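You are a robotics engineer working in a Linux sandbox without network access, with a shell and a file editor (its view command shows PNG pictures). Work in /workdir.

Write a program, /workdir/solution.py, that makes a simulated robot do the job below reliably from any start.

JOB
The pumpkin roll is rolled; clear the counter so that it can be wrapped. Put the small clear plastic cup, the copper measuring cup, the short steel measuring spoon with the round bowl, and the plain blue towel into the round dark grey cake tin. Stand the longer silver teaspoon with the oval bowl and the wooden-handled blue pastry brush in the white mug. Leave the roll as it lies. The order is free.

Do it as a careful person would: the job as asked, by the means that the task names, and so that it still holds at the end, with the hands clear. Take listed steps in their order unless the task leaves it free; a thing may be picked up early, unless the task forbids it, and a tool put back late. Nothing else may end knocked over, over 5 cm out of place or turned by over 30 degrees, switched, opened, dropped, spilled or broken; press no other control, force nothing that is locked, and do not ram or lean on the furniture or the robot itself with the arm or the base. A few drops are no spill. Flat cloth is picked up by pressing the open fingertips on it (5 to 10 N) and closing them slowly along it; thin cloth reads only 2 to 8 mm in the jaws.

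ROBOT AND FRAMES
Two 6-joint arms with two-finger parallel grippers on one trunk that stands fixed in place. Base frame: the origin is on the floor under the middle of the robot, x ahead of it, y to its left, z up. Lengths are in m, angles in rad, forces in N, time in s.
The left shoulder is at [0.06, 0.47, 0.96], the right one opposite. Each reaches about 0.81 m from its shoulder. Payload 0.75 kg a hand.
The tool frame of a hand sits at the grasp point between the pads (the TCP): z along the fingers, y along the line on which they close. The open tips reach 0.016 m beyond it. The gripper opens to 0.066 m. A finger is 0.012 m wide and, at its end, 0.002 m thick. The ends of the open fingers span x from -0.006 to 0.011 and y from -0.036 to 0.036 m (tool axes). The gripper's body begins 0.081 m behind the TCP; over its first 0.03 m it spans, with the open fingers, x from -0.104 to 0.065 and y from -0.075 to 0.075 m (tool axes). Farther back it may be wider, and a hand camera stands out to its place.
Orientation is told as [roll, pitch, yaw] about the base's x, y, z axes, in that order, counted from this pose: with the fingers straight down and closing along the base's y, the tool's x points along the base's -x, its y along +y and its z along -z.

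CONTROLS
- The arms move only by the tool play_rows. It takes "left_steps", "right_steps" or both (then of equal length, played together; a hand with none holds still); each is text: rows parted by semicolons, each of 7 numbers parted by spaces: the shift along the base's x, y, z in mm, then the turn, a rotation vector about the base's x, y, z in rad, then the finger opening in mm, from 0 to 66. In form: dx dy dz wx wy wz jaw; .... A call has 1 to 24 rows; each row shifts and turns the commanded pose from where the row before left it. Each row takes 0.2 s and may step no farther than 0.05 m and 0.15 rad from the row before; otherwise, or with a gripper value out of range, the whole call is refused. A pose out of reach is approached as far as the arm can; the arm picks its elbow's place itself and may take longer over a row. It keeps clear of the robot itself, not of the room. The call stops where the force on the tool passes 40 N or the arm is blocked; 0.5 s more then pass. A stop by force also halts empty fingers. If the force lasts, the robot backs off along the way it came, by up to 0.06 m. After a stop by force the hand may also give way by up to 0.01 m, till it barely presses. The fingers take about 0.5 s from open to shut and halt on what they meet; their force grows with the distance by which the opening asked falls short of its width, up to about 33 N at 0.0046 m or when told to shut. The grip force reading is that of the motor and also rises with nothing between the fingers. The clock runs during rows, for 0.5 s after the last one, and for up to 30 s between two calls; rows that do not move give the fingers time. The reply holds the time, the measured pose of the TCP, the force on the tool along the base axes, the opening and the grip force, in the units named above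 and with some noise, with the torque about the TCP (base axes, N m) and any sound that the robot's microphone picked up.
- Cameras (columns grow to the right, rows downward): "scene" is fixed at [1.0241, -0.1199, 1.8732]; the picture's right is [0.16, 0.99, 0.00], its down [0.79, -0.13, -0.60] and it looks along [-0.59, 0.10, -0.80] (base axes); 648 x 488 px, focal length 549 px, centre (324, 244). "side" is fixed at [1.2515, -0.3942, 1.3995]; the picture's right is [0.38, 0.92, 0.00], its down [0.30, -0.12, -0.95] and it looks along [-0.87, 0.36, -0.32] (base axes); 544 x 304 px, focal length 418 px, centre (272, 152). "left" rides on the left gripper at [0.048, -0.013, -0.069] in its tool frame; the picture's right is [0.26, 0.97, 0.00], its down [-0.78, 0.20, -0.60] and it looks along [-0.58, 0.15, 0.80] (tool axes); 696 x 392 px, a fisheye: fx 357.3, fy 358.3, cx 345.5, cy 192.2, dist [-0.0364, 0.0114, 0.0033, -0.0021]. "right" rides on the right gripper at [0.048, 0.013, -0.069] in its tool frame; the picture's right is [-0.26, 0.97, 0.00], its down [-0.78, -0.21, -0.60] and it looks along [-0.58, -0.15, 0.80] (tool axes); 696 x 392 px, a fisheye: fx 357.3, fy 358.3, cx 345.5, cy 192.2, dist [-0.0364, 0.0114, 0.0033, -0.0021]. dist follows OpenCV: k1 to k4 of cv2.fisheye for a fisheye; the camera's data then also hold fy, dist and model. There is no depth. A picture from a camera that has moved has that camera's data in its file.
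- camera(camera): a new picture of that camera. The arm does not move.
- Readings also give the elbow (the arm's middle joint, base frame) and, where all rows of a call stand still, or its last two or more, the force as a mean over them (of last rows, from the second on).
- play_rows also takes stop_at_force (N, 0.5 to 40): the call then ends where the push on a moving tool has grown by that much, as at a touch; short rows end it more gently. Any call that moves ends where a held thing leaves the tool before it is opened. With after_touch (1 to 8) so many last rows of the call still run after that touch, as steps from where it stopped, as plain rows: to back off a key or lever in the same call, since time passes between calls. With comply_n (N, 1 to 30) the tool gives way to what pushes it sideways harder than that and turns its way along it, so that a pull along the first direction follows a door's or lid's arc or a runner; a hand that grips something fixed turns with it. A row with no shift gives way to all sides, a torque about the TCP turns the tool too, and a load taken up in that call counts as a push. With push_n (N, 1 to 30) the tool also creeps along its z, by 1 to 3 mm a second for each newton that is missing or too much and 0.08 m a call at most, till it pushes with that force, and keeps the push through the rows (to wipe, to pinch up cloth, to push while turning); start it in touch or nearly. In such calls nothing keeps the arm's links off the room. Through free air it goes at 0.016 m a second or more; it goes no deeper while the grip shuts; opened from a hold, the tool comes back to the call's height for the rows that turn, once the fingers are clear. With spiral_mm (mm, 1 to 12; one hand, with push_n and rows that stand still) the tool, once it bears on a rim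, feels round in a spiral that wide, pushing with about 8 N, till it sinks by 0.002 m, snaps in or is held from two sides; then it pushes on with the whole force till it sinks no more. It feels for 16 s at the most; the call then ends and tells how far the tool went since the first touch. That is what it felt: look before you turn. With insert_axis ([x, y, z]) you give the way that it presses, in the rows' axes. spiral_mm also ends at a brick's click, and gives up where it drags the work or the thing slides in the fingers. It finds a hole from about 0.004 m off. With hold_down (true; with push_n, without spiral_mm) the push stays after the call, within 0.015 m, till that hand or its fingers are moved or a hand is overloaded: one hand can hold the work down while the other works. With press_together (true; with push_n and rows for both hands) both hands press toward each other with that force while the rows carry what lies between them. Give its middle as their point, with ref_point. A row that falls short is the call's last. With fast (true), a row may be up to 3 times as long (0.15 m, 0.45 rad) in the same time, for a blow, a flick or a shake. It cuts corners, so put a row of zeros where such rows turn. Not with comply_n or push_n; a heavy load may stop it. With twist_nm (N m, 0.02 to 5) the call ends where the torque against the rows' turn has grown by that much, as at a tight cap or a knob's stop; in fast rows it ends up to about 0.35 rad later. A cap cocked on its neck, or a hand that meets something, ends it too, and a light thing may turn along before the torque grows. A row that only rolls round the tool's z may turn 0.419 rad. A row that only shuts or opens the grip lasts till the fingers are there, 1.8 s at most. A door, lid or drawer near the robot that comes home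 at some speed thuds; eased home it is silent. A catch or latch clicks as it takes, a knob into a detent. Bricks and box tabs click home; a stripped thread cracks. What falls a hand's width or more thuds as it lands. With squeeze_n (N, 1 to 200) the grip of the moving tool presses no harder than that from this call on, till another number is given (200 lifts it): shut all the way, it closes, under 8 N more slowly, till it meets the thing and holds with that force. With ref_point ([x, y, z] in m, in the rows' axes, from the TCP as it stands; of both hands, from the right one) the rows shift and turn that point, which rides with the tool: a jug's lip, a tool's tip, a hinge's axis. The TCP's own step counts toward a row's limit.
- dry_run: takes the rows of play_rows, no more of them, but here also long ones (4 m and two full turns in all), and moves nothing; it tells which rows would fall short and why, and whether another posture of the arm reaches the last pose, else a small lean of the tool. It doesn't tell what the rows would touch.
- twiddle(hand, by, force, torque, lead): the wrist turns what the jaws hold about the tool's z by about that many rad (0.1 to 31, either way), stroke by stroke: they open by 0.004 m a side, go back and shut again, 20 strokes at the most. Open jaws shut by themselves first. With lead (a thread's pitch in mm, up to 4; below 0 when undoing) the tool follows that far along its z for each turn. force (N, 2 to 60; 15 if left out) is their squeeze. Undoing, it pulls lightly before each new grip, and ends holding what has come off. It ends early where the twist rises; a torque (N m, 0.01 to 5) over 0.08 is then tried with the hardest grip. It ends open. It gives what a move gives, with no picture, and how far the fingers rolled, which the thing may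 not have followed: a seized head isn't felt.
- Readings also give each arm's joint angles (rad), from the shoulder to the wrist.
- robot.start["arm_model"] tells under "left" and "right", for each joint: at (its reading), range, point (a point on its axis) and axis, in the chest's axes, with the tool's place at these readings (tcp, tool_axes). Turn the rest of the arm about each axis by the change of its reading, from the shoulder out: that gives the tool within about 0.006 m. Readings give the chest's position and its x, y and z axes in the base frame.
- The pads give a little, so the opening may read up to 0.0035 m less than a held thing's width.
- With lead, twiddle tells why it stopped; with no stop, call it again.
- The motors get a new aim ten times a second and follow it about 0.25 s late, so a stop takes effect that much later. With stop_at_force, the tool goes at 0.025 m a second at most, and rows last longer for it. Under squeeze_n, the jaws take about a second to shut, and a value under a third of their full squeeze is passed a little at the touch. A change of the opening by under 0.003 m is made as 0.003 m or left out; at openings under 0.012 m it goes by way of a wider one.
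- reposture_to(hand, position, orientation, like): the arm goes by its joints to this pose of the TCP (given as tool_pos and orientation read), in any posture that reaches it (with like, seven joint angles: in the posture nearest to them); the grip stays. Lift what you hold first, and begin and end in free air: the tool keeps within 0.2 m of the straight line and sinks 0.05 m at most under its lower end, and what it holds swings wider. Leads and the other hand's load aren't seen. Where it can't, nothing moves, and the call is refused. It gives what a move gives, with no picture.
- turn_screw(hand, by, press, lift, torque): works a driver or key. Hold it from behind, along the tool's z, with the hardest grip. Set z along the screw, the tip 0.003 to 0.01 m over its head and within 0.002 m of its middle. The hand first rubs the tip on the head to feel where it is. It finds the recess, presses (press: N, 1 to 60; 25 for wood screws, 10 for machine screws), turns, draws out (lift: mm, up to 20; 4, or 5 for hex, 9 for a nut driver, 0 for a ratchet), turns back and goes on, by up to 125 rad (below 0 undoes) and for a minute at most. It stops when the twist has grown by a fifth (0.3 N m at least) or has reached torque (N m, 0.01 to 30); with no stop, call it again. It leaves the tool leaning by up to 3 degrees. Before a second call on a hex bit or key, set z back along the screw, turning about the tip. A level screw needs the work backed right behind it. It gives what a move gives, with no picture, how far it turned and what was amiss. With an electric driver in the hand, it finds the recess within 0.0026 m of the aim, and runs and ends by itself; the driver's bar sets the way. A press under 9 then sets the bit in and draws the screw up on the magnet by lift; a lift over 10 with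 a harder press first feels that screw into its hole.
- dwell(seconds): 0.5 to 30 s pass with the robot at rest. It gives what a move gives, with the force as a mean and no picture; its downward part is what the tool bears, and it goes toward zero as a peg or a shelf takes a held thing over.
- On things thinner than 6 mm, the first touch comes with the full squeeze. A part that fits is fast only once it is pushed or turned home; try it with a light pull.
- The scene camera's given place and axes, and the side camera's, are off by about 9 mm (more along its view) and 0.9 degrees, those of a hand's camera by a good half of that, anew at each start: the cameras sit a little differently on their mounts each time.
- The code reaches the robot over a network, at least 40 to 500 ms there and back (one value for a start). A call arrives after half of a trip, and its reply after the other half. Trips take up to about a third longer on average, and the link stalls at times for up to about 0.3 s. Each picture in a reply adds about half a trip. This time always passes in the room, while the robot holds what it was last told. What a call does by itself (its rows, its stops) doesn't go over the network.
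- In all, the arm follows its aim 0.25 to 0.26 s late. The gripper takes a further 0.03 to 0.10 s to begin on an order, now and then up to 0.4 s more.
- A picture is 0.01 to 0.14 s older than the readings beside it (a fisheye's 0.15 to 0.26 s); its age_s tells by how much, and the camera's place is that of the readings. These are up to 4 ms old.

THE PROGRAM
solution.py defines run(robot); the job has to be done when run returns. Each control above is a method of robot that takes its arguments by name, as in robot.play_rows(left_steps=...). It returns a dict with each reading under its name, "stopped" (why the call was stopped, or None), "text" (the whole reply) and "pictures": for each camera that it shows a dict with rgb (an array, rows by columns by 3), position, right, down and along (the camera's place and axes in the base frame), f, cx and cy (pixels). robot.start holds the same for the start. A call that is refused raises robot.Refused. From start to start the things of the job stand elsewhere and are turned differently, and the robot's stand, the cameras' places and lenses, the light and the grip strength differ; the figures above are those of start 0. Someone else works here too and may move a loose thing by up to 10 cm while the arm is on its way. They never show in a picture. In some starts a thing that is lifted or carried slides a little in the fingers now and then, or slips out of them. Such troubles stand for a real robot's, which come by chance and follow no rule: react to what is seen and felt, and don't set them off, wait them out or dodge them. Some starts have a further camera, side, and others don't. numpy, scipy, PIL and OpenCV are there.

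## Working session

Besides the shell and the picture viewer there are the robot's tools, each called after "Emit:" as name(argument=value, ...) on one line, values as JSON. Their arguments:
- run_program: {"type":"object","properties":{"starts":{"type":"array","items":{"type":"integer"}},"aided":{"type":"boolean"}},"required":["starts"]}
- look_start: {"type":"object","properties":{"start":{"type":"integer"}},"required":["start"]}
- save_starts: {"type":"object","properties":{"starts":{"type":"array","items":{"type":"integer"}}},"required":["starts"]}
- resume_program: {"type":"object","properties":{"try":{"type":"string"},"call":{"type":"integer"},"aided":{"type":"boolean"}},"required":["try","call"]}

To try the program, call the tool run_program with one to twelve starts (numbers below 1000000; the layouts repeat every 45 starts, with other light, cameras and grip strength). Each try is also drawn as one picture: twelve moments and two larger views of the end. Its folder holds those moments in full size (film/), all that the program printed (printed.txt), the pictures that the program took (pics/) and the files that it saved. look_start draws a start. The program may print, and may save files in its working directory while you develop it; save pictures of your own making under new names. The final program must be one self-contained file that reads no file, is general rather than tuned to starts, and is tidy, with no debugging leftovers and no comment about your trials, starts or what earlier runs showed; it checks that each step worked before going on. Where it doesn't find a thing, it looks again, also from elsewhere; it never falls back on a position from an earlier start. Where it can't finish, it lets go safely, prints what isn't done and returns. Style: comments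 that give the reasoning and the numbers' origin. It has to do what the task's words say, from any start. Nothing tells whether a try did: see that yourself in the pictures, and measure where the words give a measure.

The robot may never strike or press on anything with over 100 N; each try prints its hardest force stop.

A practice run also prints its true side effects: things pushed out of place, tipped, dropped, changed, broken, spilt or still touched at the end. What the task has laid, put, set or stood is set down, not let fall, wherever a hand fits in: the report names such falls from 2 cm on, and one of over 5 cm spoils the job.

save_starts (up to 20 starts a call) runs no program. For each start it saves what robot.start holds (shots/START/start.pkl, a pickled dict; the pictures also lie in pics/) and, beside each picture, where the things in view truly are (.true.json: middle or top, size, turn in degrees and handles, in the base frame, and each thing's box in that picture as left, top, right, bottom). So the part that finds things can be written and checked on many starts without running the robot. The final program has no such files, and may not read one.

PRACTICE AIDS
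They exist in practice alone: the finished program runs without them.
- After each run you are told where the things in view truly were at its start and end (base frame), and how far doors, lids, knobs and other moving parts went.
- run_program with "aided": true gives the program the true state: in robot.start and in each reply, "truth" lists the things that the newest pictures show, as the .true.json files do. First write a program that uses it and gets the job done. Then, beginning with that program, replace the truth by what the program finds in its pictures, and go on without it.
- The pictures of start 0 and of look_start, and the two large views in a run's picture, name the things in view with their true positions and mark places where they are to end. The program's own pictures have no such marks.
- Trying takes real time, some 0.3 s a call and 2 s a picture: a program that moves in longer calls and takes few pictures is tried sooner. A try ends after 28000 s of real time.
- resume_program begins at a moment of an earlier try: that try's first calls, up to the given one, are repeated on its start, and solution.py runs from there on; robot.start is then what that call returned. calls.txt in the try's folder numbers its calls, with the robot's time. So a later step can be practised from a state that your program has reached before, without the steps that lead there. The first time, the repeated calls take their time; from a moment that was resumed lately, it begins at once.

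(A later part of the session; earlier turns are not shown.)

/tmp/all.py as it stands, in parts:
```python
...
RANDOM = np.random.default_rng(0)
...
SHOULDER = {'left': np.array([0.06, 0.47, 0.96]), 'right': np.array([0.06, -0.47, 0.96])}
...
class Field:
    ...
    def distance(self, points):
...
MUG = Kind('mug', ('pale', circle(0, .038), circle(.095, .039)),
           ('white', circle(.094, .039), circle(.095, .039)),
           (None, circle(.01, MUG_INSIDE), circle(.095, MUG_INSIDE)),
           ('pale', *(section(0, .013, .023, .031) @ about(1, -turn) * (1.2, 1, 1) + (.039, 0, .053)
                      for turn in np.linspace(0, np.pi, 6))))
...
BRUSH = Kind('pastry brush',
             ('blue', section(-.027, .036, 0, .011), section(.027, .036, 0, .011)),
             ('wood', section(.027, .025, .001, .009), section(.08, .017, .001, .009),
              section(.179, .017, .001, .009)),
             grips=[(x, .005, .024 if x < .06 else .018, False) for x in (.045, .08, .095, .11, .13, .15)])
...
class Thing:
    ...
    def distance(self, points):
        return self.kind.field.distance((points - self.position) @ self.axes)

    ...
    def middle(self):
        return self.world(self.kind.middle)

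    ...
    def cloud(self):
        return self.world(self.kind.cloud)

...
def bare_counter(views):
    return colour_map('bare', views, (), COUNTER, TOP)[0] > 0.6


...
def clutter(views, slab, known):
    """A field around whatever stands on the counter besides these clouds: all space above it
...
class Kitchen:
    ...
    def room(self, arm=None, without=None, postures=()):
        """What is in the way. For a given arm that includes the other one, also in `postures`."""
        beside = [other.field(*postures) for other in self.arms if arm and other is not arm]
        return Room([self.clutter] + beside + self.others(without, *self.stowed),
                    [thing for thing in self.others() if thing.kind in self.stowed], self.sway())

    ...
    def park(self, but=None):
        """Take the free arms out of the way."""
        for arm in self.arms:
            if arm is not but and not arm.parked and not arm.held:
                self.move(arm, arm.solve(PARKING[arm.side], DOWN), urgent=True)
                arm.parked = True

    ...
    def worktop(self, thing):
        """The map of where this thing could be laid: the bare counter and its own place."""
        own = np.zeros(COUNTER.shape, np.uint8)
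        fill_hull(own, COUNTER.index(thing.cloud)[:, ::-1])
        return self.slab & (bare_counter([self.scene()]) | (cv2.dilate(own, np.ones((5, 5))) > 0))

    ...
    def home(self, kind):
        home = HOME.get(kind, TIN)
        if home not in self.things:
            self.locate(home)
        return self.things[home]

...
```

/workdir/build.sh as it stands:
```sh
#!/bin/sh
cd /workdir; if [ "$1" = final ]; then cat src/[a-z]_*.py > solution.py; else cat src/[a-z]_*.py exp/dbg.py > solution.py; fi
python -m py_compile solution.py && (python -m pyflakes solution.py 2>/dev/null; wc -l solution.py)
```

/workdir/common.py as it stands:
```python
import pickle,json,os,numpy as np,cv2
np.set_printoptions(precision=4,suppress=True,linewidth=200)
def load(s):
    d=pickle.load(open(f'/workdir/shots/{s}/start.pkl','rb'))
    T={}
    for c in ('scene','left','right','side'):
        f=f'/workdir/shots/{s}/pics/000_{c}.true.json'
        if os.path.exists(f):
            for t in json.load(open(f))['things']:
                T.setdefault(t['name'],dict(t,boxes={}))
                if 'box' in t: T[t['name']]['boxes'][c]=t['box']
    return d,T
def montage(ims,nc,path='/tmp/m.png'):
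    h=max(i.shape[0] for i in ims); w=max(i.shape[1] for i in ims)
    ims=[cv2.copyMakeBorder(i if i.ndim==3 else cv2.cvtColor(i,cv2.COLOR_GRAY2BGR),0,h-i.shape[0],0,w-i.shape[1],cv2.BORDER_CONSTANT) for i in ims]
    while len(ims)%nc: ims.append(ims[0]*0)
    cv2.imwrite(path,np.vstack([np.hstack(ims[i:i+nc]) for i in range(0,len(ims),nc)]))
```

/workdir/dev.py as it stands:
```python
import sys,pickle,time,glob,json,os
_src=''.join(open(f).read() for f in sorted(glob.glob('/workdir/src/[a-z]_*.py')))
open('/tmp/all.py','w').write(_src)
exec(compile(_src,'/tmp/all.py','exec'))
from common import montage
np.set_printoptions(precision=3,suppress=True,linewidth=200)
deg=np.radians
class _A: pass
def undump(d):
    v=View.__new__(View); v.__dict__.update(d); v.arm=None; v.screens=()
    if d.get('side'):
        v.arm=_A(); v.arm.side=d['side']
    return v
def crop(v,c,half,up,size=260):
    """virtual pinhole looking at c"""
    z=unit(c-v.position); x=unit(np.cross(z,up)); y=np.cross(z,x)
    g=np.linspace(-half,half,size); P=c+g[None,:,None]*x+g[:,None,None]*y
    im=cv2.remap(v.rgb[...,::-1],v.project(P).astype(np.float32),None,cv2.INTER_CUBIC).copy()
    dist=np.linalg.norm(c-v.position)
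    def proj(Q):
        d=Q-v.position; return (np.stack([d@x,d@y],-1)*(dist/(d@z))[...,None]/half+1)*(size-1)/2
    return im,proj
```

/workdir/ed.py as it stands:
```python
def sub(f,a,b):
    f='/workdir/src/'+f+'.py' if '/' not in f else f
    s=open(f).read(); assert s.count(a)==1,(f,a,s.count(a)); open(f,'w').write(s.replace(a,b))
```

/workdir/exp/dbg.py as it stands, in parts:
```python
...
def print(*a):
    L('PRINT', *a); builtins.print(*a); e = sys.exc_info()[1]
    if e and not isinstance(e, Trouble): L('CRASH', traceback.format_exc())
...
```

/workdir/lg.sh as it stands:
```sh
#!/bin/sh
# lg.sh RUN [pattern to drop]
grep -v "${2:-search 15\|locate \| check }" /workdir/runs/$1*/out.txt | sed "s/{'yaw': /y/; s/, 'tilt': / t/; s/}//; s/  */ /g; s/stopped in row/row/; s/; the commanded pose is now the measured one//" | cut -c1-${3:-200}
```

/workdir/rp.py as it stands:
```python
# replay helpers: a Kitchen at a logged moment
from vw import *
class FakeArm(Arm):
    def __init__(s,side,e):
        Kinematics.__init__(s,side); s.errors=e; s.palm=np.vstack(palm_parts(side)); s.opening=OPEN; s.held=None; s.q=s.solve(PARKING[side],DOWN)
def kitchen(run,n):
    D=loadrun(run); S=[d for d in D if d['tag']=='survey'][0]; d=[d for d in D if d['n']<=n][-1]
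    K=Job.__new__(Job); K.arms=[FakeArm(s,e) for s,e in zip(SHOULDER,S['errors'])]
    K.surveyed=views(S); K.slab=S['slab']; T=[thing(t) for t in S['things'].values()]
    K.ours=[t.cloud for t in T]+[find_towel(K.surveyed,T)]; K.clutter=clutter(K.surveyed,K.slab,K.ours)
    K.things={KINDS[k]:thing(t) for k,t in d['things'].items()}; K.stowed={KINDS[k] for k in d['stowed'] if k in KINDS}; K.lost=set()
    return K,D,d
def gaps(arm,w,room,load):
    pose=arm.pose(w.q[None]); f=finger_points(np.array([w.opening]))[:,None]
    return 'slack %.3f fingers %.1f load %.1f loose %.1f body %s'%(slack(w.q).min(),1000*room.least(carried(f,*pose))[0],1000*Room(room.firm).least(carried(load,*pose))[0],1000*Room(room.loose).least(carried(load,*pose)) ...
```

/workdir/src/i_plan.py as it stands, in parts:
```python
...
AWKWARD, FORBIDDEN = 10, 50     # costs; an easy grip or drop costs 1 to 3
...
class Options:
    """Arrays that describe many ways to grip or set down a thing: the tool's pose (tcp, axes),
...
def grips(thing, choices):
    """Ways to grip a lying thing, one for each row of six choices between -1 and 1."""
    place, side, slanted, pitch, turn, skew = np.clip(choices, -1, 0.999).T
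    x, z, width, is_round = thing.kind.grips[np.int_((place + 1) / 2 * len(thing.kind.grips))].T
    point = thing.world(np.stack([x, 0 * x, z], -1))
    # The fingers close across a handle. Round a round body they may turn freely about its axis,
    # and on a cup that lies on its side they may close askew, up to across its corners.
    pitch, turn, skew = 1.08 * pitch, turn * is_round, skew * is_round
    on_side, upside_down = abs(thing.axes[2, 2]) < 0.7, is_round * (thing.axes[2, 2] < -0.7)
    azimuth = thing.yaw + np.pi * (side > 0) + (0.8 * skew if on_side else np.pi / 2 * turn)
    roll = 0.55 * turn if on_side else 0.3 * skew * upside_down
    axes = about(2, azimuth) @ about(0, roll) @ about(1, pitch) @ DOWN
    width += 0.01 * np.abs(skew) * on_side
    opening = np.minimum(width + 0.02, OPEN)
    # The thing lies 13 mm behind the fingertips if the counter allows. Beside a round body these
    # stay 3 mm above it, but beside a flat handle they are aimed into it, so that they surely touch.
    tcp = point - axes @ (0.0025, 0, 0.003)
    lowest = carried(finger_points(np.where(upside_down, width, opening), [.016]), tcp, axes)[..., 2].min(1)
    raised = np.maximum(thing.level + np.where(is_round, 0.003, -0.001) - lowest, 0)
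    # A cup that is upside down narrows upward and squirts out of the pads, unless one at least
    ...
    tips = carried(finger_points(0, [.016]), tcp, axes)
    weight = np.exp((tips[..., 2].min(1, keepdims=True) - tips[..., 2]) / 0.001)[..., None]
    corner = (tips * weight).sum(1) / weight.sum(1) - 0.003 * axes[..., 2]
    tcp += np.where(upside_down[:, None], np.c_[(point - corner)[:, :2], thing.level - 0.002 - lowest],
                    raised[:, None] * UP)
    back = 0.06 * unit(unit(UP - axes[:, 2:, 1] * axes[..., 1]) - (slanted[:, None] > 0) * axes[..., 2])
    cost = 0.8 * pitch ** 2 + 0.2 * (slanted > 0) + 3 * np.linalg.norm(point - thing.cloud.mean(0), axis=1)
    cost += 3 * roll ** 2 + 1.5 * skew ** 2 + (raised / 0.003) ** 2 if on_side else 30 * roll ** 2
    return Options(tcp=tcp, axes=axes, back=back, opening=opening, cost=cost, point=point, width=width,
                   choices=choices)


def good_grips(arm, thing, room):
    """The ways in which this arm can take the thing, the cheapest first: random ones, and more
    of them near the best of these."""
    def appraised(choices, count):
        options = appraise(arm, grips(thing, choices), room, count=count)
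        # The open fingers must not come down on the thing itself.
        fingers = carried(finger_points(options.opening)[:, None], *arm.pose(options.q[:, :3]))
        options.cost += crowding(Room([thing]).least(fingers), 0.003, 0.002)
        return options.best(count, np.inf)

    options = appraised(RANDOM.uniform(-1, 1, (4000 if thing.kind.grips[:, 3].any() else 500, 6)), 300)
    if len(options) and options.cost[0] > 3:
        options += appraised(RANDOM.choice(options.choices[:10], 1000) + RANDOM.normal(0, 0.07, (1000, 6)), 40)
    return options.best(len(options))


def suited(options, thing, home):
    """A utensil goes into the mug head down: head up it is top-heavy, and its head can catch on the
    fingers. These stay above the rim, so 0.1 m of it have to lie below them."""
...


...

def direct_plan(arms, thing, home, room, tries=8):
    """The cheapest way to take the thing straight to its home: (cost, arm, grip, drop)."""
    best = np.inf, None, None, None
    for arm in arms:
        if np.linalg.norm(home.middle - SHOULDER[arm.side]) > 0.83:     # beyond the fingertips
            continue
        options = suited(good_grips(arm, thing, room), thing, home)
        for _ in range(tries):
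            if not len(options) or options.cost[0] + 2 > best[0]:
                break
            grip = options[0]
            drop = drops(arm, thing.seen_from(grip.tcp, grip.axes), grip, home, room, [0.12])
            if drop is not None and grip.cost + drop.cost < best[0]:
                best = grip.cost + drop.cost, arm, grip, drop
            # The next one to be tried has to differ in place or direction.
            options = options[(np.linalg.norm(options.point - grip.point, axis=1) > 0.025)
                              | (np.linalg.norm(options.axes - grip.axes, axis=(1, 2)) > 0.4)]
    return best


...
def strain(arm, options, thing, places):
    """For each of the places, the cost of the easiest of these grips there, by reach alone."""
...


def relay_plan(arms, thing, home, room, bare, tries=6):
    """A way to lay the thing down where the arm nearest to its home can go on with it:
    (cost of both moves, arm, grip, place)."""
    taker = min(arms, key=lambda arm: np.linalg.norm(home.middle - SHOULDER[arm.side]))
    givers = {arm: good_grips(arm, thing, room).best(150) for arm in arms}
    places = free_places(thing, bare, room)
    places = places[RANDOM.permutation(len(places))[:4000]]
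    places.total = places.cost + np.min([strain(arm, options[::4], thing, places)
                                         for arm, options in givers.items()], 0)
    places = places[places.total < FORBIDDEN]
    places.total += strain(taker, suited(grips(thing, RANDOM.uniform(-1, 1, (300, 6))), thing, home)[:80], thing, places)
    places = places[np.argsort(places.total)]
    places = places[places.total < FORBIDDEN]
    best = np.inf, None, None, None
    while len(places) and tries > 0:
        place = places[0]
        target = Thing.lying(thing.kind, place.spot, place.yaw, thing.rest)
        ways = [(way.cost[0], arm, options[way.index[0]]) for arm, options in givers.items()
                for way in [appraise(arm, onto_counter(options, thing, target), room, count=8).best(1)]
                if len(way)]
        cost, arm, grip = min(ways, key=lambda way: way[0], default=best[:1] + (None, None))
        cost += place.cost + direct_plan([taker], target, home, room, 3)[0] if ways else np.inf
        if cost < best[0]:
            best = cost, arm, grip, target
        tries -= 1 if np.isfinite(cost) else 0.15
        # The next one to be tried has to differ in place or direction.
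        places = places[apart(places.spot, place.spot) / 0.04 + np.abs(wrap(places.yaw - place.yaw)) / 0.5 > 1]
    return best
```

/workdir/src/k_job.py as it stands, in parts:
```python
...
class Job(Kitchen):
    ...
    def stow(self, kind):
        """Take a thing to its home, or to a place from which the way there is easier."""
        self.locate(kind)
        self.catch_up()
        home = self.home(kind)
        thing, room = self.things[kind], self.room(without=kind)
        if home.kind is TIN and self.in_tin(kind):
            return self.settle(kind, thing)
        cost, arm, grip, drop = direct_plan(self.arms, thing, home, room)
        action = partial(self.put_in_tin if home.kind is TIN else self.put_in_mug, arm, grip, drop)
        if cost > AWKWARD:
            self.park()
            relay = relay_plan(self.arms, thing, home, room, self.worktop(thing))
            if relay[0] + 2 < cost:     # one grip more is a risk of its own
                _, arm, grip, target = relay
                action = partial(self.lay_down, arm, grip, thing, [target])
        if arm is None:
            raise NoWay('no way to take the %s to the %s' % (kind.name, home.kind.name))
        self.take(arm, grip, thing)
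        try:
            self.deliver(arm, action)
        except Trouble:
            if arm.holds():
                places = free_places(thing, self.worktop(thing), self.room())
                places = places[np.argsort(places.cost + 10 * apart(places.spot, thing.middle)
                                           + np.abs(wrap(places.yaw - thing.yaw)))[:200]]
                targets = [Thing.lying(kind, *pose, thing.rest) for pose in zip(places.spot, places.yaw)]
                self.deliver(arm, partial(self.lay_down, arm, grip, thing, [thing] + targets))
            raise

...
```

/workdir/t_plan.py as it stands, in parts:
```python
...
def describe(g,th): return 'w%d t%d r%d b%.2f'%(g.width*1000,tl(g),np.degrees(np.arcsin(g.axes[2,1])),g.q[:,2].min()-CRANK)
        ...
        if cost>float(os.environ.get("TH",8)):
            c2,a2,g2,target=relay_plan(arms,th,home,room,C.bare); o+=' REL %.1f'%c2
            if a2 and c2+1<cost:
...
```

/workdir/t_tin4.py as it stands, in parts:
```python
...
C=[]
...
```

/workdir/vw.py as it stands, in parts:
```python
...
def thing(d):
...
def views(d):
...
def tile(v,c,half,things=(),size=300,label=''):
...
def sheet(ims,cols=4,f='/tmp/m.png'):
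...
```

Emit:
run_program(starts=[12,29,30,27,0,18], aided=true)

```text
start 12: the program ran to its end; ended at 605 s after 298 calls; force stops 0; side effects: none; picture: runs/026_start12/film.png
truly, at the start (base frame, m): small clear cup middle [0.595, 0.117, 0.936], turned 132.0 degrees; cake tin middle [0.505, 0.3, 0.947], turned 90.0 degrees; copper measuring cup middle [0.618, 0.079, 0.925], turned 78.0 degrees; steel measuring spoon middle [0.5, 0.134, 0.917], turned 90.0 degrees; plain tea towel middle [0.519, 0.51, 0.912], its own corners [[0.621, 0.429, 0.91], [0.622, 0.435, 0.912], [0.614, 0.433, 0.914], [0.612, 0.431, 0.916]], 26% lying open; teaspoon middle [0.4, 0.08, 0.917], turned -180.0 degrees; mug middle [0.644, -0.109, 0.957], turned -98.0 degrees; pastry brush middle [0.461, 0.02, 0.916], turned 173.0 degrees; dial middle [0.56, -0.31, 0.958], turned to 0.0 degrees (shut 0.0, open 355.0); stand mixer speed dial middle [0.625, -0.667, 1.198], turned to 0.0 degrees (shut 0.0, open 120.0); kitchen timer middle [0.56, -0.31, 0.927], turned 100.0 degrees; kitchen scale middle [0.64, -0.46, 0.919], turned 90.0 degrees
truly, at the end (base frame, m): small clear cup middle [0.561, 0.26, 0.936], turned 167.0 degrees; cake tin middle [0.505, 0.3, 0.947], turned 90.0 degrees; copper measuring cup middle [0.516, 0.345, 0.929], turned -159.0 degrees; steel measuring spoon middle [0.467, 0.277, 0.921], turned -51.0 degrees; plain tea towel middle [0.51, 0.295, 0.941], its own corners [[0.593, 0.266, 0.915], [0.596, 0.275, 0.916], [0.599, 0.282, 0.922], [0.599, 0.285, 0.934]], 10% lying open; teaspoon middle [0.66, -0.113, 0.985], turned 91.0 degrees; mug middle [0.644, -0.109, 0.957], turned -98.0 degrees; pastry brush middle [0.612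, -0.097, 1.018], turned 14.0 degrees; dial middle [0.56, -0.31, 0.958], turned to 0.0 degrees (shut 0.0, open 355.0); kitchen timer middle [0.56, -0.31, 0.927], turned 100.0 degrees; pumpkin roll middle [0.53, 0.681, 0.945]; stand mixer speed dial middle [0.625, -0.667, 1.198], turned to 0.0 degrees (shut 0.0, open 120.0); kitchen scale middle [0.64, -0.46, 0.919], turned 90.0 degrees; left sink cover middle [0.619, 0.307, 0.903], turned 90.0 degrees
truly, parts that move: dial turns from 0 (shut) to 355 (open) degrees: 0 at the start, 0 to 0 on the way, 0 at the end; stand mixer speed dial turns from 0 (shut) to 120 (open) degrees: 0 at the start, 0 to 0 on the way, 0 at the end; kitchen scale tare button slides from 0 (shut) to 2 (open) mm: -0 at the start, -0 to -0 on the way, -0 at the end
The counter is cleared.

start 29: the program ran to its end; ended at 559 s after 285 calls; force stops 0; side effects: none; picture: runs/026_start29/film.png
truly, at the start (base frame, m): small clear cup middle [0.595, 0.017, 0.936], turned 132.0 degrees; cake tin middle [0.505, 0.2, 0.947], turned 90.0 degrees; copper measuring cup middle [0.618, -0.021, 0.925], turned 78.0 degrees; steel measuring spoon middle [0.5, 0.034, 0.917], turned 90.0 degrees; plain tea towel middle [0.519, 0.41, 0.912], its own corners [[0.621, 0.329, 0.91], [0.622, 0.335, 0.912], [0.614, 0.333, 0.914], [0.612, 0.331, 0.916]], 26% lying open; teaspoon middle [0.4, -0.02, 0.917], turned -180.0 degrees; mug middle [0.625, -0.228, 0.957], turned -169.0 degrees; pastry brush middle [0.43, -0.09, 0.916], turned 180.0 degrees; pumpkin roll middle [0.53, 0.581, 0.945]; steel handled bowl middle [0.478, 0.75, 0.984], turned -110.0 degrees; right sink cover middle [0.62, 0.503, 0.903], turned 90.0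 degrees
truly, at the end (base frame, m): small clear cup middle [0.571, 0.177, 0.937], turned 177.0 degrees; cake tin middle [0.505, 0.2, 0.947], turned 90.0 degrees; copper measuring cup middle [0.484, 0.152, 0.929], turned -2.0 degrees; steel measuring spoon middle [0.505, 0.235, 0.917], turned -144.0 degrees; plain tea towel middle [0.507, 0.199, 0.942], its own corners [[0.506, 0.112, 0.916], [0.518, 0.115, 0.915], [0.537, 0.114, 0.915], [0.536, 0.114, 0.924]], 11% lying open; teaspoon middle [0.652, -0.201, 0.982], turned -118.0 degrees; mug middle [0.625, -0.228, 0.957], turned -169.0 degrees; pastry brush middle [0.638, -0.253, 1.02], turned 50.0 degrees; dial middle [0.56, -0.41, 0.958], turned to 0.0 degrees (shut 0.0, open 355.0); pumpkin roll middle [0.53, 0.581, 0.945]; kitchen timer middle [0.56, -0.41, 0.927], turned 100.0 degrees; right sink cover middle [0.62, 0.503, 0.903], turned 90.0 degrees; steel handled bowl middle [0.478, 0.75, 0.984], turned -110.0 degrees
truly, parts that move: dial turns from 0 (shut) to 355 (open) degrees: 0 at the start, 0 to 0 on the way, 0 at the end; kitchen scale tare button slides from 0 (shut) to 2 (open) mm: -0 at the start, -0 to -0 on the way, -0 at the end
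The counter is cleared.

start 30: the program ran to its end; ended at 721 s after 309 calls; force stops 0; side effects: none; picture: runs/026_start30/film.png
truly, at the start (base frame, m): small clear cup middle [0.645, 0.167, 0.936], turned 132.0 degrees; cake tin middle [0.555, 0.35, 0.947], turned 90.0 degrees; copper measuring cup middle [0.668, 0.129, 0.925], turned 78.0 degrees; steel measuring spoon middle [0.55, 0.184, 0.917], turned 90.0 degrees; plain tea towel middle [0.569, 0.56, 0.912], its own corners [[0.671, 0.479, 0.91], [0.672, 0.485, 0.912], [0.664, 0.483, 0.914], [0.662, 0.481, 0.916]], 26% lying open; teaspoon middle [0.448, 0.144, 0.917], turned -175.0 degrees; mug middle [0.657, -0.061, 0.957], turned 112.0 degrees; pastry brush middle [0.534, 0.047, 0.916], turned -176.0 degrees; stand mixer speed dial middle [0.675, -0.617, 1.198], turned to 0.0 degrees (shut 0.0, open 120.0); dial middle [0.61, -0.26, 0.958], turned to 0.0 degrees (shut 0.0, open 355.0); kitchen timer middle [0.61, -0.26, 0.927], turned 100.0 degrees
truly, at the end (base frame, m): small clear cup middle [0.623, 0.327, 0.938], turned 175.0 degrees; cake tin middle [0.555, 0.35, 0.947], turned 90.0 degrees; copper measuring cup middle [0.557, 0.397, 0.929], turned -148.0 degrees; steel measuring spoon middle [0.54, 0.313, 0.917], turned 131.0 degrees; plain tea towel middle [0.568, 0.344, 0.944], its own corners [[0.625, 0.366, 0.916], [0.61, 0.362, 0.914], [0.599, 0.367, 0.915], [0.567, 0.354, 0.917]], 12% lying open; teaspoon middle [0.649, -0.075, 0.974], turned 28.0 degrees; mug middle [0.657, -0.061, 0.957], turned 112.0 degrees; pastry brush middle [0.629, -0.107, 1.022], turned 39.0 degrees; dial middle [0.61, -0.26, 0.958], turned to 0.0 degrees (shut 0.0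, open 355.0); kitchen timer middle [0.61, -0.26, 0.927], turned 100.0 degrees; stand mixer speed dial middle [0.675, -0.617, 1.198], turned to 0.0 degrees (shut 0.0, open 120.0)
truly, parts that move: stand mixer speed dial turns from 0 (shut) to 120 (open) degrees: 0 at the start, 0 to 0 on the way, 0 at the end; dial turns from 0 (shut) to 355 (open) degrees: 0 at the start, 0 to 0 on the way, 0 at the end; kitchen scale tare button slides from 0 (shut) to 2 (open) mm: -0 at the start, -0 to -0 on the way, -0 at the end; stand mixer head turns from 0 (shut) to 50 (open) degrees: -0 at the start, -0 to -0 on the way, -0 at the end; tap lever turns from 0 (shut) to 55 (open) degrees: 0 at the start, 0 to 0 on the way, 0 at the end
The counter is cleared.

start 27: the program ran to its end; ended at 562 s after 242 calls; force stops 0; side effects: none; picture: runs/026_start27/film.png
truly, at the start (base frame, m): small clear cup middle [0.545, 0.167, 0.936], turned 132.0 degrees; cake tin middle [0.455, 0.35, 0.947], turned 90.0 degrees; copper measuring cup middle [0.568, 0.129, 0.925], turned 78.0 degrees; steel measuring spoon middle [0.45, 0.184, 0.917], turned 90.0 degrees; plain tea towel middle [0.469, 0.56, 0.912], its own corners [[0.571, 0.479, 0.91], [0.572, 0.485, 0.912], [0.564, 0.483, 0.914], [0.562, 0.481, 0.916]], 26% lying open; teaspoon middle [0.344, 0.161, 0.917], turned -114.0 degrees; mug middle [0.593, -0.005, 0.957], turned -38.0 degrees; pastry brush middle [0.38, 0.06, 0.916], turned 180.0 degrees; stand mixer speed dial middle [0.575, -0.617, 1.198], turned to 0.0 degrees (shut 0.0, open 120.0); dial middle [0.51, -0.26, 0.958], turned to 0.0 degrees (shut 0.0, open 355.0); kitchen timer middle [0.51, -0.26, 0.927], turned 100.0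 degrees; kitchen scale middle [0.59, -0.41, 0.919], turned 90.0 degrees; stand mixer head middle [0.649, -0.69, 1.196], turned to -0.0 degrees (shut 0.0, open 50.0); stand mixer middle [0.66, -0.69, 1.022], turned 90.0 degrees; left sink cover middle [0.57, 0.357, 0.903], turned 90.0 degrees
truly, at the end (base frame, m): small clear cup middle [0.529, 0.345, 0.934], turned -146.0 degrees; cake tin middle [0.453, 0.35, 0.947], turned 90.0 degrees; copper measuring cup middle [0.447, 0.304, 0.929], turned 46.0 degrees; steel measuring spoon middle [0.455, 0.393, 0.917], turned 173.0 degrees; plain tea towel middle [0.455, 0.351, 0.935], its own corners [[0.517, 0.278, 0.914], [0.518, 0.28, 0.916], [0.512, 0.279, 0.917], [0.516, 0.297, 0.922]], 12% lying open; teaspoon middle [0.59, -0.018, 0.983], turned 110.0 degrees; mug middle [0.593, -0.005, 0.957], turned -38.0 degrees; pastry brush middle [0.58, 0.04, 1.017], turned -89.0 degrees; dial middle [0.51, -0.26, 0.958], turned to 0.0 degrees (shut 0.0, open 355.0); stand mixer speed dial middle [0.575, -0.617, 1.198], turned to 0.0 degrees (shut 0.0, open 120.0); kitchen timer middle [0.51, -0.26, 0.927], turned 100.0 degrees; kitchen scale middle [0.59, -0.41, 0.919], turned 90.0 degrees; left sink cover middle [0.569, 0.357, 0.903], turned 90.0 degrees; pumpkin roll middle [0.48, 0.731, 0.945]; right sink cover middle [0.57, 0.653, 0.903], turned 90.0 degrees; kitchen scale tare button middle [0.676, -0.355, 0.929], slid to -0.0 (shut 0.0, open 0.002)
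truly, parts that move: stand mixer speed dial turns from 0 (shut) to 120 (open) degrees: 0 at the start, 0 to 0 on the way, 0 at the end; dial turns from 0 (shut) to 355 (open) degrees: 0 at the start, 0 to 0 on the way, 0 at the end; stand mixer head turns from 0 (shut) to 50 (open) degrees: -0 at the start, -0 to -0 on the way, -0 at the end; kitchen scale tare button slides from 0 (shut) to 2 (open) mm: -0 at the start, -0 to -0 on the way, -0 at the end; tap lever turns from 0 (shut) to 55 (open) degrees: 0 at the start, 0 to 0 on the way, 0 at the end
The counter is cleared.

start 0: the program ran to its end; ended at 574 s after 286 calls; force stops 0; side effects: none; picture: runs/026_start0/film.png
truly, at the start (base frame, m): small clear cup middle [0.595, 0.117, 0.936], turned 132.0 degrees; cake tin middle [0.505, 0.3, 0.947], turned 90.0 degrees; copper measuring cup middle [0.618, 0.079, 0.925], turned 78.0 degrees; steel measuring spoon middle [0.5, 0.134, 0.917], turned 90.0 degrees; plain tea towel middle [0.519, 0.51, 0.912], its own corners [[0.621, 0.429, 0.91], [0.622, 0.435, 0.912], [0.614, 0.433, 0.914], [0.612, 0.431, 0.916]], 26% lying open; teaspoon middle [0.4, 0.08, 0.917], turned -180.0 degrees; mug middle [0.61, -0.032, 0.957], turned -171.0 degrees; pastry brush middle [0.43, 0.01, 0.916], turned 180.0 degrees; dial middle [0.56, -0.31, 0.958], turned to 0.0 degrees (shut 0.0, open 355.0); kitchen timer middle [0.56, -0.31, 0.927], turned 100.0 degrees; stand mixer speed dial middle [0.625, -0.667, 1.198], turned to 0.0 degrees (shut 0.0, open 120.0); kitchen scale middle [0.64, -0.46, 0.919], turned 90.0 degrees; left sink cover middle [0.62, 0.307, 0.903], turned 90.0 degrees
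truly, at the end (base frame, m): small clear cup middle [0.57, 0.265, 0.934], turned -176.0 degrees; cake tin middle [0.505, 0.3, 0.947], turned 90.0 degrees; copper measuring cup middle [0.527, 0.34, 0.929], turned -160.0 degrees; steel measuring spoon middle [0.489, 0.308, 0.917], turned -7.0 degrees; plain tea towel middle [0.507, 0.299, 0.935], its own corners [[0.528, 0.221, 0.915], [0.532, 0.225, 0.915], [0.528, 0.225, 0.917], [0.523, 0.222, 0.919]], 11% lying open; teaspoon middle [0.644, -0.034, 0.978], turned 154.0 degrees; mug middle [0.61, -0.032, 0.957], turned -171.0 degrees; pastry brush middle [0.564, 0.043, 0.916], turned 78.0 degrees; dial middle [0.56, -0.31, 0.958], turned to 0.0 degrees (shut 0.0, open 355.0); kitchen timer middle [0.56, -0.31, 0.927], turned 100.0 degrees; pumpkin roll middle [0.53, 0.681, 0.945]; stand mixer speed dial middle [0.625, -0.667, 1.198], turned to 0.0 degrees (shut 0.0, open 120.0); kitchen scale middle [0.64, -0.46, 0.919], turned 90.0 degrees; left sink cover middle [0.62, 0.307, 0.903], turned 90.0 degrees; right sink cover middle [0.62, 0.603, 0.903], turned 90.0 degrees
truly, parts that move: dial turns from 0 (shut) to 355 (open) degrees: 0 at the start, 0 to 0 on the way, 0 at the end; stand mixer speed dial turns from 0 (shut) to 120 (open) degrees: 0 at the start, 0 to 0 on the way, 0 at the end; kitchen scale tare button slides from 0 (shut) to 2 (open) mm: -0 at the start, -0 to -0 on the way, -0 at the end; tap lever turns from 0 (shut) to 55 (open) degrees: 0 at the start, 0 to 0 on the way, 0 at the end
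no longer in its place: pastry brush
no way to take the pastry brush to the mug
no way to take the pastry brush to the mug
no way to take the pastry brush to the mug
the left arm stopped: stopped in row 15 (left hand): the held thing left the tool; the commanded pose is now the measured one
Not put away: pastry brush

start 18: the program ran to its end; ended at 603 s after 299 calls; force stops 0; side effects: none; picture: runs/026_start18/film.png
truly, at the start (base frame, m): small clear cup middle [0.545, 0.067, 0.936], turned 132.0 degrees; cake tin middle [0.455, 0.25, 0.947], turned 90.0 degrees; copper measuring cup middle [0.568, 0.029, 0.925], turned 78.0 degrees; steel measuring spoon middle [0.45, 0.084, 0.917], turned 90.0 degrees; plain tea towel middle [0.469, 0.46, 0.912], its own corners [[0.571, 0.379, 0.91], [0.572, 0.385, 0.912], [0.564, 0.383, 0.914], [0.562, 0.381, 0.916]], 26% lying open; teaspoon middle [0.35, 0.03, 0.917], turned -180.0 degrees; mug middle [0.551, -0.243, 0.957], turned 71.0 degrees; pastry brush middle [0.38, -0.04, 0.916], turned 180.0 degrees; dial middle [0.51, -0.36, 0.958], turned to 0.0 degrees (shut 0.0, open 355.0); kitchen timer middle [0.51, -0.36, 0.927], turned 100.0 degrees; stand mixer speed dial middle [0.575, -0.717, 1.198], turned to 0.0 degrees (shut 0.0, open 120.0); kitchen scale middle [0.59, -0.51, 0.919], turned 90.0 degrees; kitchen scale tare button middle [0.676, -0.455, 0.929], slid to -0.0 (shut 0.0, open 0.002); left sink cover middle [0.57, 0.257, 0.903], turned 90.0 degrees
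truly, at the end (base frame, m): small clear cup middle [0.518, 0.207, 0.934], turned -175.0 degrees; cake tin middle [0.455, 0.25, 0.947], turned 90.0 degrees; copper measuring cup middle [0.46, 0.296, 0.929], turned -146.0 degrees; steel measuring spoon middle [0.452, 0.211, 0.917], turned -95.0 degrees; plain tea towel middle [0.454, 0.242, 0.94], its own corners [[0.411, 0.186, 0.916], [0.419, 0.161, 0.915], [0.42, 0.163, 0.916], [0.42, 0.161, 0.916]], 11% lying open; teaspoon middle [0.563, -0.24, 0.984], turned -139.0 degrees; mug middle [0.551, -0.243, 0.957], turned 71.0 degrees; pastry brush middle [0.527, -0.289, 1.018], turned 57.0 degrees; dial middle [0.51, -0.36, 0.958], turned to 0.0 degrees (shut 0.0, open 355.0); kitchen timer middle [0.51, -0.36, 0.927], turned 100.0 degrees; pumpkin roll middle [0.48, 0.631, 0.945]; kitchen scale middle [0.59, -0.51, 0.919], turned 90.0 degrees; right sink cover middle [0.57, 0.553, 0.903], turned 90.0 degrees; left sink cover middle [0.57, 0.257, 0.903], turned 90.0 degrees
truly, parts that move: dial turns from 0 (shut) to 355 (open) degrees: 0 at the start, 0 to 0 on the way, 0 at the end; stand mixer speed dial turns from 0 (shut) to 120 (open) degrees: 0 at the start, 0 to 0 on the way, 0 at the end; kitchen scale tare button slides from 0 (shut) to 2 (open) mm: -0 at the start, -0 to -0 on the way, -0 at the end; tap lever turns from 0 (shut) to 55 (open) degrees: 0 at the start, 0 to 0 on the way, 0 at the end
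the left arm stopped: stopped in row 15 (left hand): the held thing left the tool; the commanded pose is now the measured one
The counter is cleared.
```

```bash
cd /workdir; ./lg.sh 026_start0 'search \| check ' 190 | tail -60
```

```text
[138 264s] direct 6.7 ('left', 'tilt 2 roll 0 cost 1.1 open 27', 'x 0.080', 'drop', 'tilt 84 roll 9 cost 5.6 open 31') 1s
[146 282s] reach miss [-0.2 1. 0.5] turn [ 0.1 -0. -0.2] F [ 20.4 -20.4 1.6]
[147 283s] shut opening 6.8 grip 33.3
[148 285s] lifted opening 6.8
[148 285s] drop tilt 83 roll 12 cost 4.6 open 31 [ 615.7 0.7 1023.7] lean 12 end 1
[153 295s] drop tilt 81 roll 13 cost 4.4 open 31 [ 619.2 1.6 1023.4] lean 14 end 1
[157 300s] in hand teaspoon [ 614.9 -15.6 1049.6] sc 0.38 seen 0.97 shift [ 1.2 -0. -1.5] turn [-0. -2.6 0. ] TRUE@157 [ 628. -7. 1095.] y-134.0 t84 0s
[159 306s] reach miss [-0.4 -0.4 -0.9] turn [ 0.1 -0.1 0. ] F [ 0. -0.1 4.9]
[159 306s] let go at opening 6.8
[165 313s] standing teaspoon [612.6 -28.4 938.3] sc 0.23 seen 0.68 az 343 foot -34 [637.4 -36.4 972. ] TRUE@165 [644. -34. 978.] y154.0 t64 1s
[165 313s] === stow pastry brush
[165 313s] locate pastry brush
[173 327s] direct inf None 1s
[176 336s] relay 11.3 ('left', 'tilt 26 roll 0 cost 0.6 open 44', 'pastry brush [469. 118.4 915.5] yaw -91 rest 0') 8s
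[183 355s] reach miss [-0.7 -0.8 1.1] turn [ 0.2 -0.1 -0.1] F [ 2.6 -9. 14.3]
[184 356s] shut opening 23.2 grip 32.5
[185 358s] lifted opening 23.2
[189 368s] reach miss [-0.4 -0.3 -1. ] turn [-0.1 0.1 0.1] F [ 3.5 -1.9 5.4]
[189 368s] let go at opening 23.2
[191 371s] === stow pastry brush
[191 371s] locate pastry brush
[198 381s] direct 11.6 ('right', 'tilt 24 roll 0 cost 1.2 open 38', 'x 0.150', 'drop', 'tilt 73 roll 7 cost 10.5 open 41') 2s
[201 392s] relay 11.7 ('left', 'tilt 39 roll 0 cost 0.9 open 38', 'pastry brush [492.7 136.1 915.5] yaw -101 rest 0') 7s
[206 405s] PRINT no longer in its place: pastry brush
[206 405s] let go at opening 44.5
[207 408s] let go at opening 38.0
[208 408s] === stow pastry brush
[208 408s] locate pastry brush
[218 427s] direct inf None 0s
[221 435s] relay inf None 0s
[221 435s] PRINT no way to take the pastry brush to the mug
[221 435s] === audit
[222 435s] === stow pastry brush
[222 435s] locate pastry brush
[230 454s] direct inf None 0s
[232 461s] relay inf None 1s
[232 461s] PRINT no way to take the pastry brush to the mug
[232 461s] === audit
[233 461s] === stow pastry brush
[233 461s] locate pastry brush
[241 480s] direct inf None 0s
[243 487s] relay inf None 0s
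[243 487s] PRINT no way to take the pastry brush to the mug
[243 487s] === audit
[244 487s] === towel
[249 498s] towel (array([514.9, 513.4, 910. ]), 310.72) [0.519, 0.51, 0.912]
[249 498s] take the towel left tilt 0 roll 0 cost 0.1 open 66 [514.8 513.3 936. ]
[254 505s] towel lies True
[257 517s] STOPPED row 15 (left hand): the held thing left the tool time: 517.1 left_tool_pos: [0.5217, 0.5152, 0.9292] left_orientation: [-0.029, -0.056, 1.423] left_force: [8.2, 0.6, 5.6] 
[257 517s] PRINT the left arm stopped: row 15 (left hand): the held thing left the tool
[257 517s] === towel
[262 522s] towel (array([518.4, 512.6, 910. ]), 297.48) [0.521, 0.511, 0.914]
[262 522s] take the towel left tilt 0 roll 0 cost 0.1 open 66 [518.4 512.6 936. ]
[268 533s] towel lies True
[274 551s] lower the towel into the tin left tilt 7 roll 5 cost 0.7 open 35 [501.1 300.8 966.2]
[278 560s] reach miss [-0.3 -0.7 -0.8] turn [0.2 0.2 0.1] F [1.3 0.6 6.9]
[278 560s] let go at opening 5.7
[285 569s] towel (array([490.9, 276.6, 985. ]), 147.72) [0.507, 0.299, 0.935]
[286 574s] PRINT Not put away: pastry brush
[286 574s] done cpu 100
```

View /workdir/runs/026_start0/film.png

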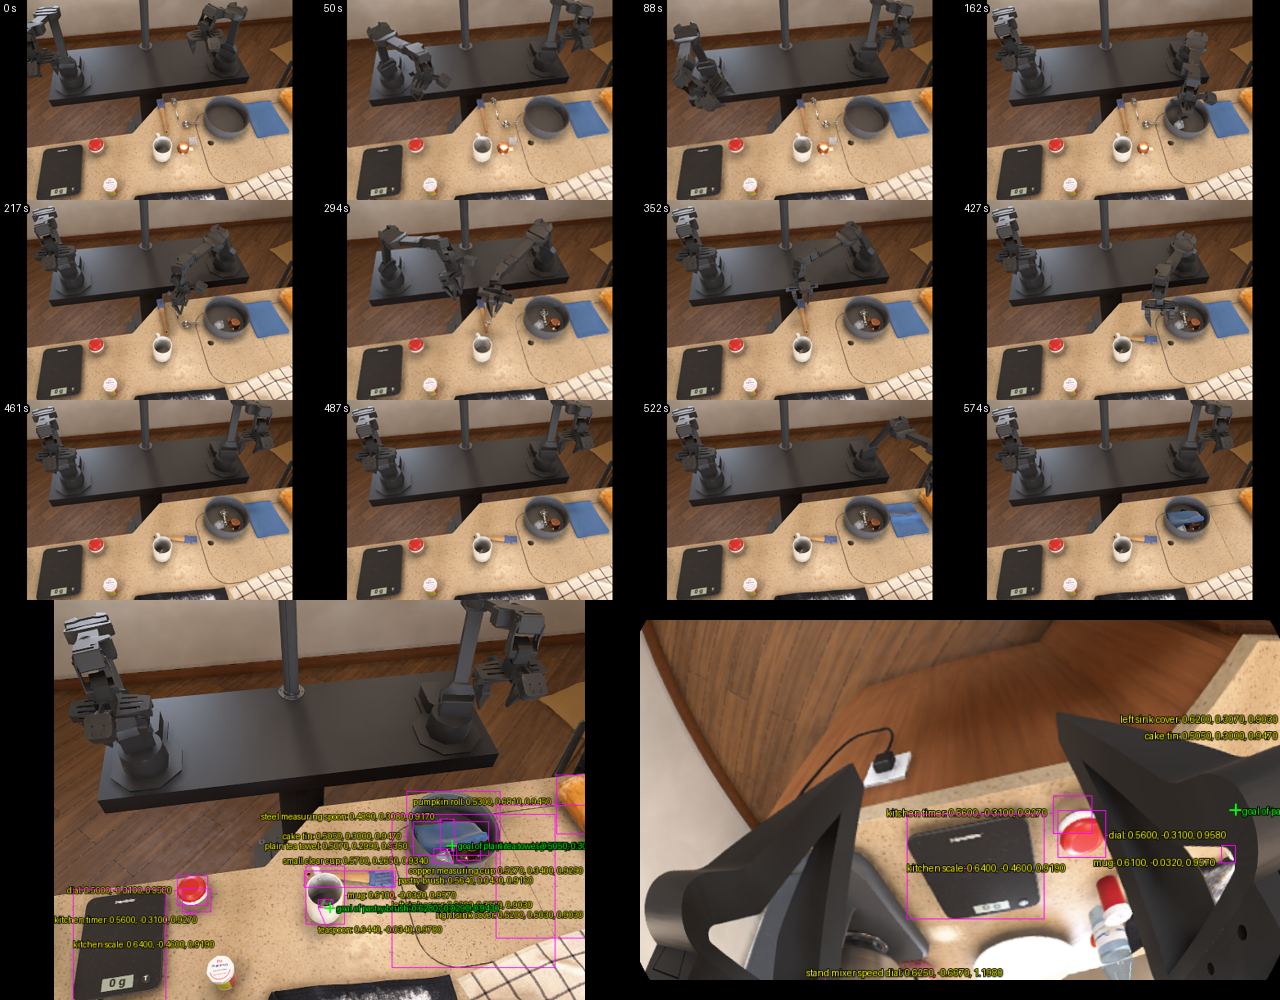

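```bash
cd /workdir && sed -n 1,40p vw.py; python - <<'E'
from rp import *
K,D,d=kitchen('026_start0',221)
th=K.things[BRUSH]; print(th.middle,th.yaw,th.score,th.seen); room=K.room(without=BRUSH)
print([ (k.name,t.middle.round(3)) for k,t in K.things.items()])
for a in K.arms:
    g=good_grips(a,th,room); print(a.side,len(g),g.cost[:5])
print('clutter',K.clutter.distance(th.cloud).min())
ims=[tile(v,th.cloud.mean(0),.2,[th,K.things[MUG]],400) for v in views(d)]
sheet(ims,3)
E
grep -n "search" runs/026_start0/out.txt | tail -22 | cut -c1-200 | grep pastry
```

```text
from dev import *
KINDS={k.name:k for k in (TIN,MUG,BRUSH,COPPER_CUP,TEASPOON,MEASURING_SPOON,CLEAR_CUP)}
def thing(d):
    t=Thing(KINDS[d['kind']],d['position'],d['axes']); t.__dict__.update({k:v for k,v in d.items() if k!='kind'}); return t
def rundir(r): return glob.glob('/workdir/runs/%s*'%r)[0]
def loadrun(r):
    D=pickle.load(open(rundir(r)+'/data.pkl','rb'))
    for d in D: d['dir']=rundir(r)
    return D
def views(d):
    out=[]
    for v in d['views']:
        v=dict(v)
        if 'rgb' not in v:
            v['rgb']=cv2.imread(sorted((f for f in glob.glob(d['dir']+'/pics/*.png') if '/000_' not in f),key=lambda f:int(f.split('/')[-1].split('_')[0]))[v['n']-1])[...,::-1].copy()
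            v['clear']=np.unpackbits(v['clear']).reshape(v['rgb'].shape[:2])
        out.append(undump(v))
    return out
def held(d):
    for a in d['arms'].values():
        if a['held']: return thing(a['held']).carried(*a['pose'])
def outline(im,proj,hulls,col=(0,255,0)):
    m=np.zeros(im.shape[:2],np.uint8)
    for h in hulls: fill_hull(m,proj(h))
    cv2.drawContours(im,cv2.findContours(m,cv2.RETR_LIST,cv2.CHAIN_APPROX_NONE)[0],-1,col,1)
def tile(v,c,half,things=(),size=300,label=''):
    im,proj=crop(v,c,half,-v.axes[:,1],size)
    for t,col in zip(things,[(0,255,0),(0,0,255),(255,0,0),(255,255,0)]*3):
        if t is not None: outline(im,proj,t.hulls,col)
    cv2.putText(im,label,(3,12),0,.4,(0,255,255),1); return im
def sheet(ims,cols=4,f='/tmp/m.png'):
    h=max(i.shape[0] for i in ims); w=max(i.shape[1] for i in ims)
    S=np.zeros((-(-len(ims)//cols)*h,cols*w,3),np.uint8)
    for k,i in enumerate(ims): S[k//cols*h:k//cols*h+i.shape[0],k%cols*w:k%cols*w+i.shape[1]]=i
    cv2.imwrite(f,S)
if __name__=='__main__':
    # vw.py RUN name half n1 n2 ...
    D=loadrun(sys.argv[1]); name=sys.argv[2]; half=float(sys.argv[3]); ims=[]
    for d in D:
        if str(d['n']) in sys.argv[4:]:
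[0.573 0.115 0.915] 4.518621901678931 0.25824807840569075 0.2914885493874087
[('cake tin', array([0.503, 0.298, 0.948])), ('mug', array([ 0.624, -0.028,  0.958])), ('clear cup', array([0.531, 0.262, 0.934])), ('copper cup', array([0.53 , 0.343, 0.929])), ('measuring spoon', array([0.46 , 0.313, 0.921])), ('teaspoon', array([ 0.613, -0.028,  0.938])), ('pastry brush', array([0.573, 0.115, 0.916]))]
left 0 []
right 0 []
clutter 0.20019720494747162
74:[173  327s]   search 3 pastry brush [350.    8.5 915.5] yaw 0 rest 0 sc 0.52 seen 2.06 [] TRUE@173 [430.  10. 916.] {'yaw': 180.0, 'tilt': 0} 0s
87:[198  381s]   search 3 pastry brush [469.  115.9 915.5] yaw 269 rest 0 sc 0.45 seen 2.05 [] TRUE@198 [472.  43. 916.] {'yaw': 89.0, 'tilt': 0} 0s
92:[206  405s]   search 2 pastry brush [573.  115.4 915.5] yaw 258 rest 0 sc 0.26 seen 0.29 [] TRUE@206 [564.  43. 916.] {'yaw': 78.0, 'tilt': 0} 0s
98:[210  412s]   search 1 pastry brush [571.5 115.5 915.5] yaw 260 rest 0 sc 0.26 seen 0.28 ['0.14', '0.11'] TRUE@210 [564.  43. 916.] {'yaw': 78.0, 'tilt': 0} 1s
99:[218  427s]   search 3 pastry brush [574.  115.  915.5] yaw 257 rest 0 sc 0.44 seen 1.80 [] TRUE@218 [564.  43. 916.] {'yaw': 78.0, 'tilt': 0} 0s
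112:[230  454s]   search 3 pastry brush [575.  115.  915.5] yaw 257 rest 0 sc 0.40 seen 2.01 [] TRUE@230 [564.  43. 916.] {'yaw': 78.0, 'tilt': 0} 1s
125:[241  480s]   search 3 pastry brush [575.  115.  915.5] yaw 257 rest 0 sc 0.41 seen 2.00 [] TRUE@241 [564.  43. 916.] {'yaw': 78.0, 'tilt': 0} 1s
```

```bash
cd /workdir && python - <<'E'
from ed import sub
sub('i_plan','''    # The fingers close across a handle. Round a round body they may turn freely about its axis,
    # and on a cup that lies on its side they may close askew, up to across its corners.
    pitch, turn, skew = 1.08 * pitch, turn * is_round, skew * is_round
''','''    # The fingers close across a handle, and at 0.2 rad out of level both tips still meet it. Round
    # a round body they may turn freely about its axis, and on a cup that lies on its side they may
    # close askew, up to across its corners.
    tipped = 0.4 * (skew - np.clip(skew, -0.5, 0.5)) * (1 - is_round)
    pitch, turn, skew = 1.08 * pitch, turn * is_round, skew * is_round
''')
sub('i_plan','''0.3 * skew * upside_down
''','''0.3 * skew * upside_down + tipped
''')
sub('i_plan','''    return Options(tcp=tcp, axes=axes, back=back, opening=opening, cost=cost, point=point, width=width,
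                   choices=choices)''','''    return Options(tcp=tcp, axes=axes, back=back, opening=opening, cost=cost + 10 * np.abs(tipped),
                   point=point, width=width, choices=choices)''')
sub('i_plan','(4000 if thing.kind.grips[:, 3].any() else 500, 6)','(4000 if thing.kind.grips[:, 3].any() else 1200, 6)')
sub('i_plan','''    for arm in arms:
        if np.linalg.norm(home.middle - SHOULDER[arm.side]) > 0.83:     # beyond the fingertips
            continue
        options''','''    for arm in within_reach(arms, home):
        options''')
sub('i_plan','''def direct_plan(''','''def within_reach(arms, home):
    """The arms whose fingertips get to this home, the nearest first."""
    distance = {arm: np.linalg.norm(home.middle - SHOULDER[arm.side]) for arm in arms}
    return [arm for arm in sorted(arms, key=distance.get) if distance[arm] < 0.83]


def direct_plan(''')
sub('i_plan','''def relay_plan(arms, thing, home, room, bare, tries=6):
    """A way to lay the thing down where the arm nearest to its home can go on with it:
    (cost of both moves, arm, grip, place)."""
    taker = min(arms, key=lambda arm: np.linalg.norm(home.middle - SHOULDER[arm.side]))
''','''def relay_plan(arms, taker, thing, home, room, bare, tries=6):
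    """A way to lay the thing down where the `taker` can go on with it:
    (cost of both moves, arm, grip, place)."""
''')
sub('i_plan','''    places.total += strain(taker, suited(grips(thing, RANDOM.uniform(-1, 1, (300, 6))), thing, home)[:80], thing, places)
''','''    takes = suited(grips(thing, RANDOM.uniform(-1, 1, (300, 6))), thing, home)
    places.total += strain(taker, takes[:100], thing, places)
''')
sub('k_job','''        if cost > AWKWARD:
            self.park()
            relay = relay_plan(self.arms, thing, home, room, self.worktop(thing))
            if relay[0] + 2 < cost:     # one grip more is a risk of its own
                _, arm, grip, target = relay
                action = partial(self.lay_down, arm, grip, thing, [target])
''','''        for taker in within_reach(self.arms, home):
            if cost > AWKWARD:
                self.park()
                detour, *relay = relay_plan(self.arms, taker, thing, home, room, self.worktop(thing))
                if detour + 2 < cost:       # one grip more is a risk of its own
                    cost, (arm, grip, target) = detour + 2, relay
                    action = partial(self.lay_down, arm, grip, thing, [target])
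''')
sub('/workdir/t_plan.py','''c2,a2,g2,target=relay_plan(arms,th,home,room,C.bare); o+=' REL %.1f'%c2''','''c2,a2,g2,target=best_relay(arms,th,home,room,C.bare); o+=' REL %.1f'%c2''')
sub('/workdir/t_plan.py','''ORD={''','''def best_relay(arms,th,home,room,bare):
    best=(np.inf,None,None,None)
    for tk in within_reach(arms,home):
        if best[0]>8:
            r=relay_plan(arms,tk,th,home,room,bare)
            if r[0]<best[0]: best=r
    return best
ORD={''')
E
./build.sh; python - <<'E'
from rp import *
from t_plan import best_relay,describe
K,D,d=kitchen('026_start0',221)
th=K.things[BRUSH]; room=K.room(without=BRUSH)
for a in K.arms:
    g=good_grips(a,th,room); print(a.side,len(g),g.cost[:5], len(g) and describe(g[0],th))
bare=K.slab&(bare_counter(views(d)[-1:]))
r=best_relay(K.arms,th,K.things[MUG],room,bare); print(r[0],r[1].side,describe(r[2],th),r[3].middle,r[3].yaw)
r=direct_plan(K.arms,r[3],K.things[MUG],room); print(r[0],r[1].side,describe(r[2],th))
E
```

```text
2186 solution.py
left 48 [4.376 4.384 4.401 4.406 4.411] w24 t45 r6 b0.50
right 0 [] 0
16.132013438726005 left w24 t38 r9 b0.51 [0.39  0.041 0.915] -0.9533672661016386
10.579698973836987 right w18 t15 r7 b0.57
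```

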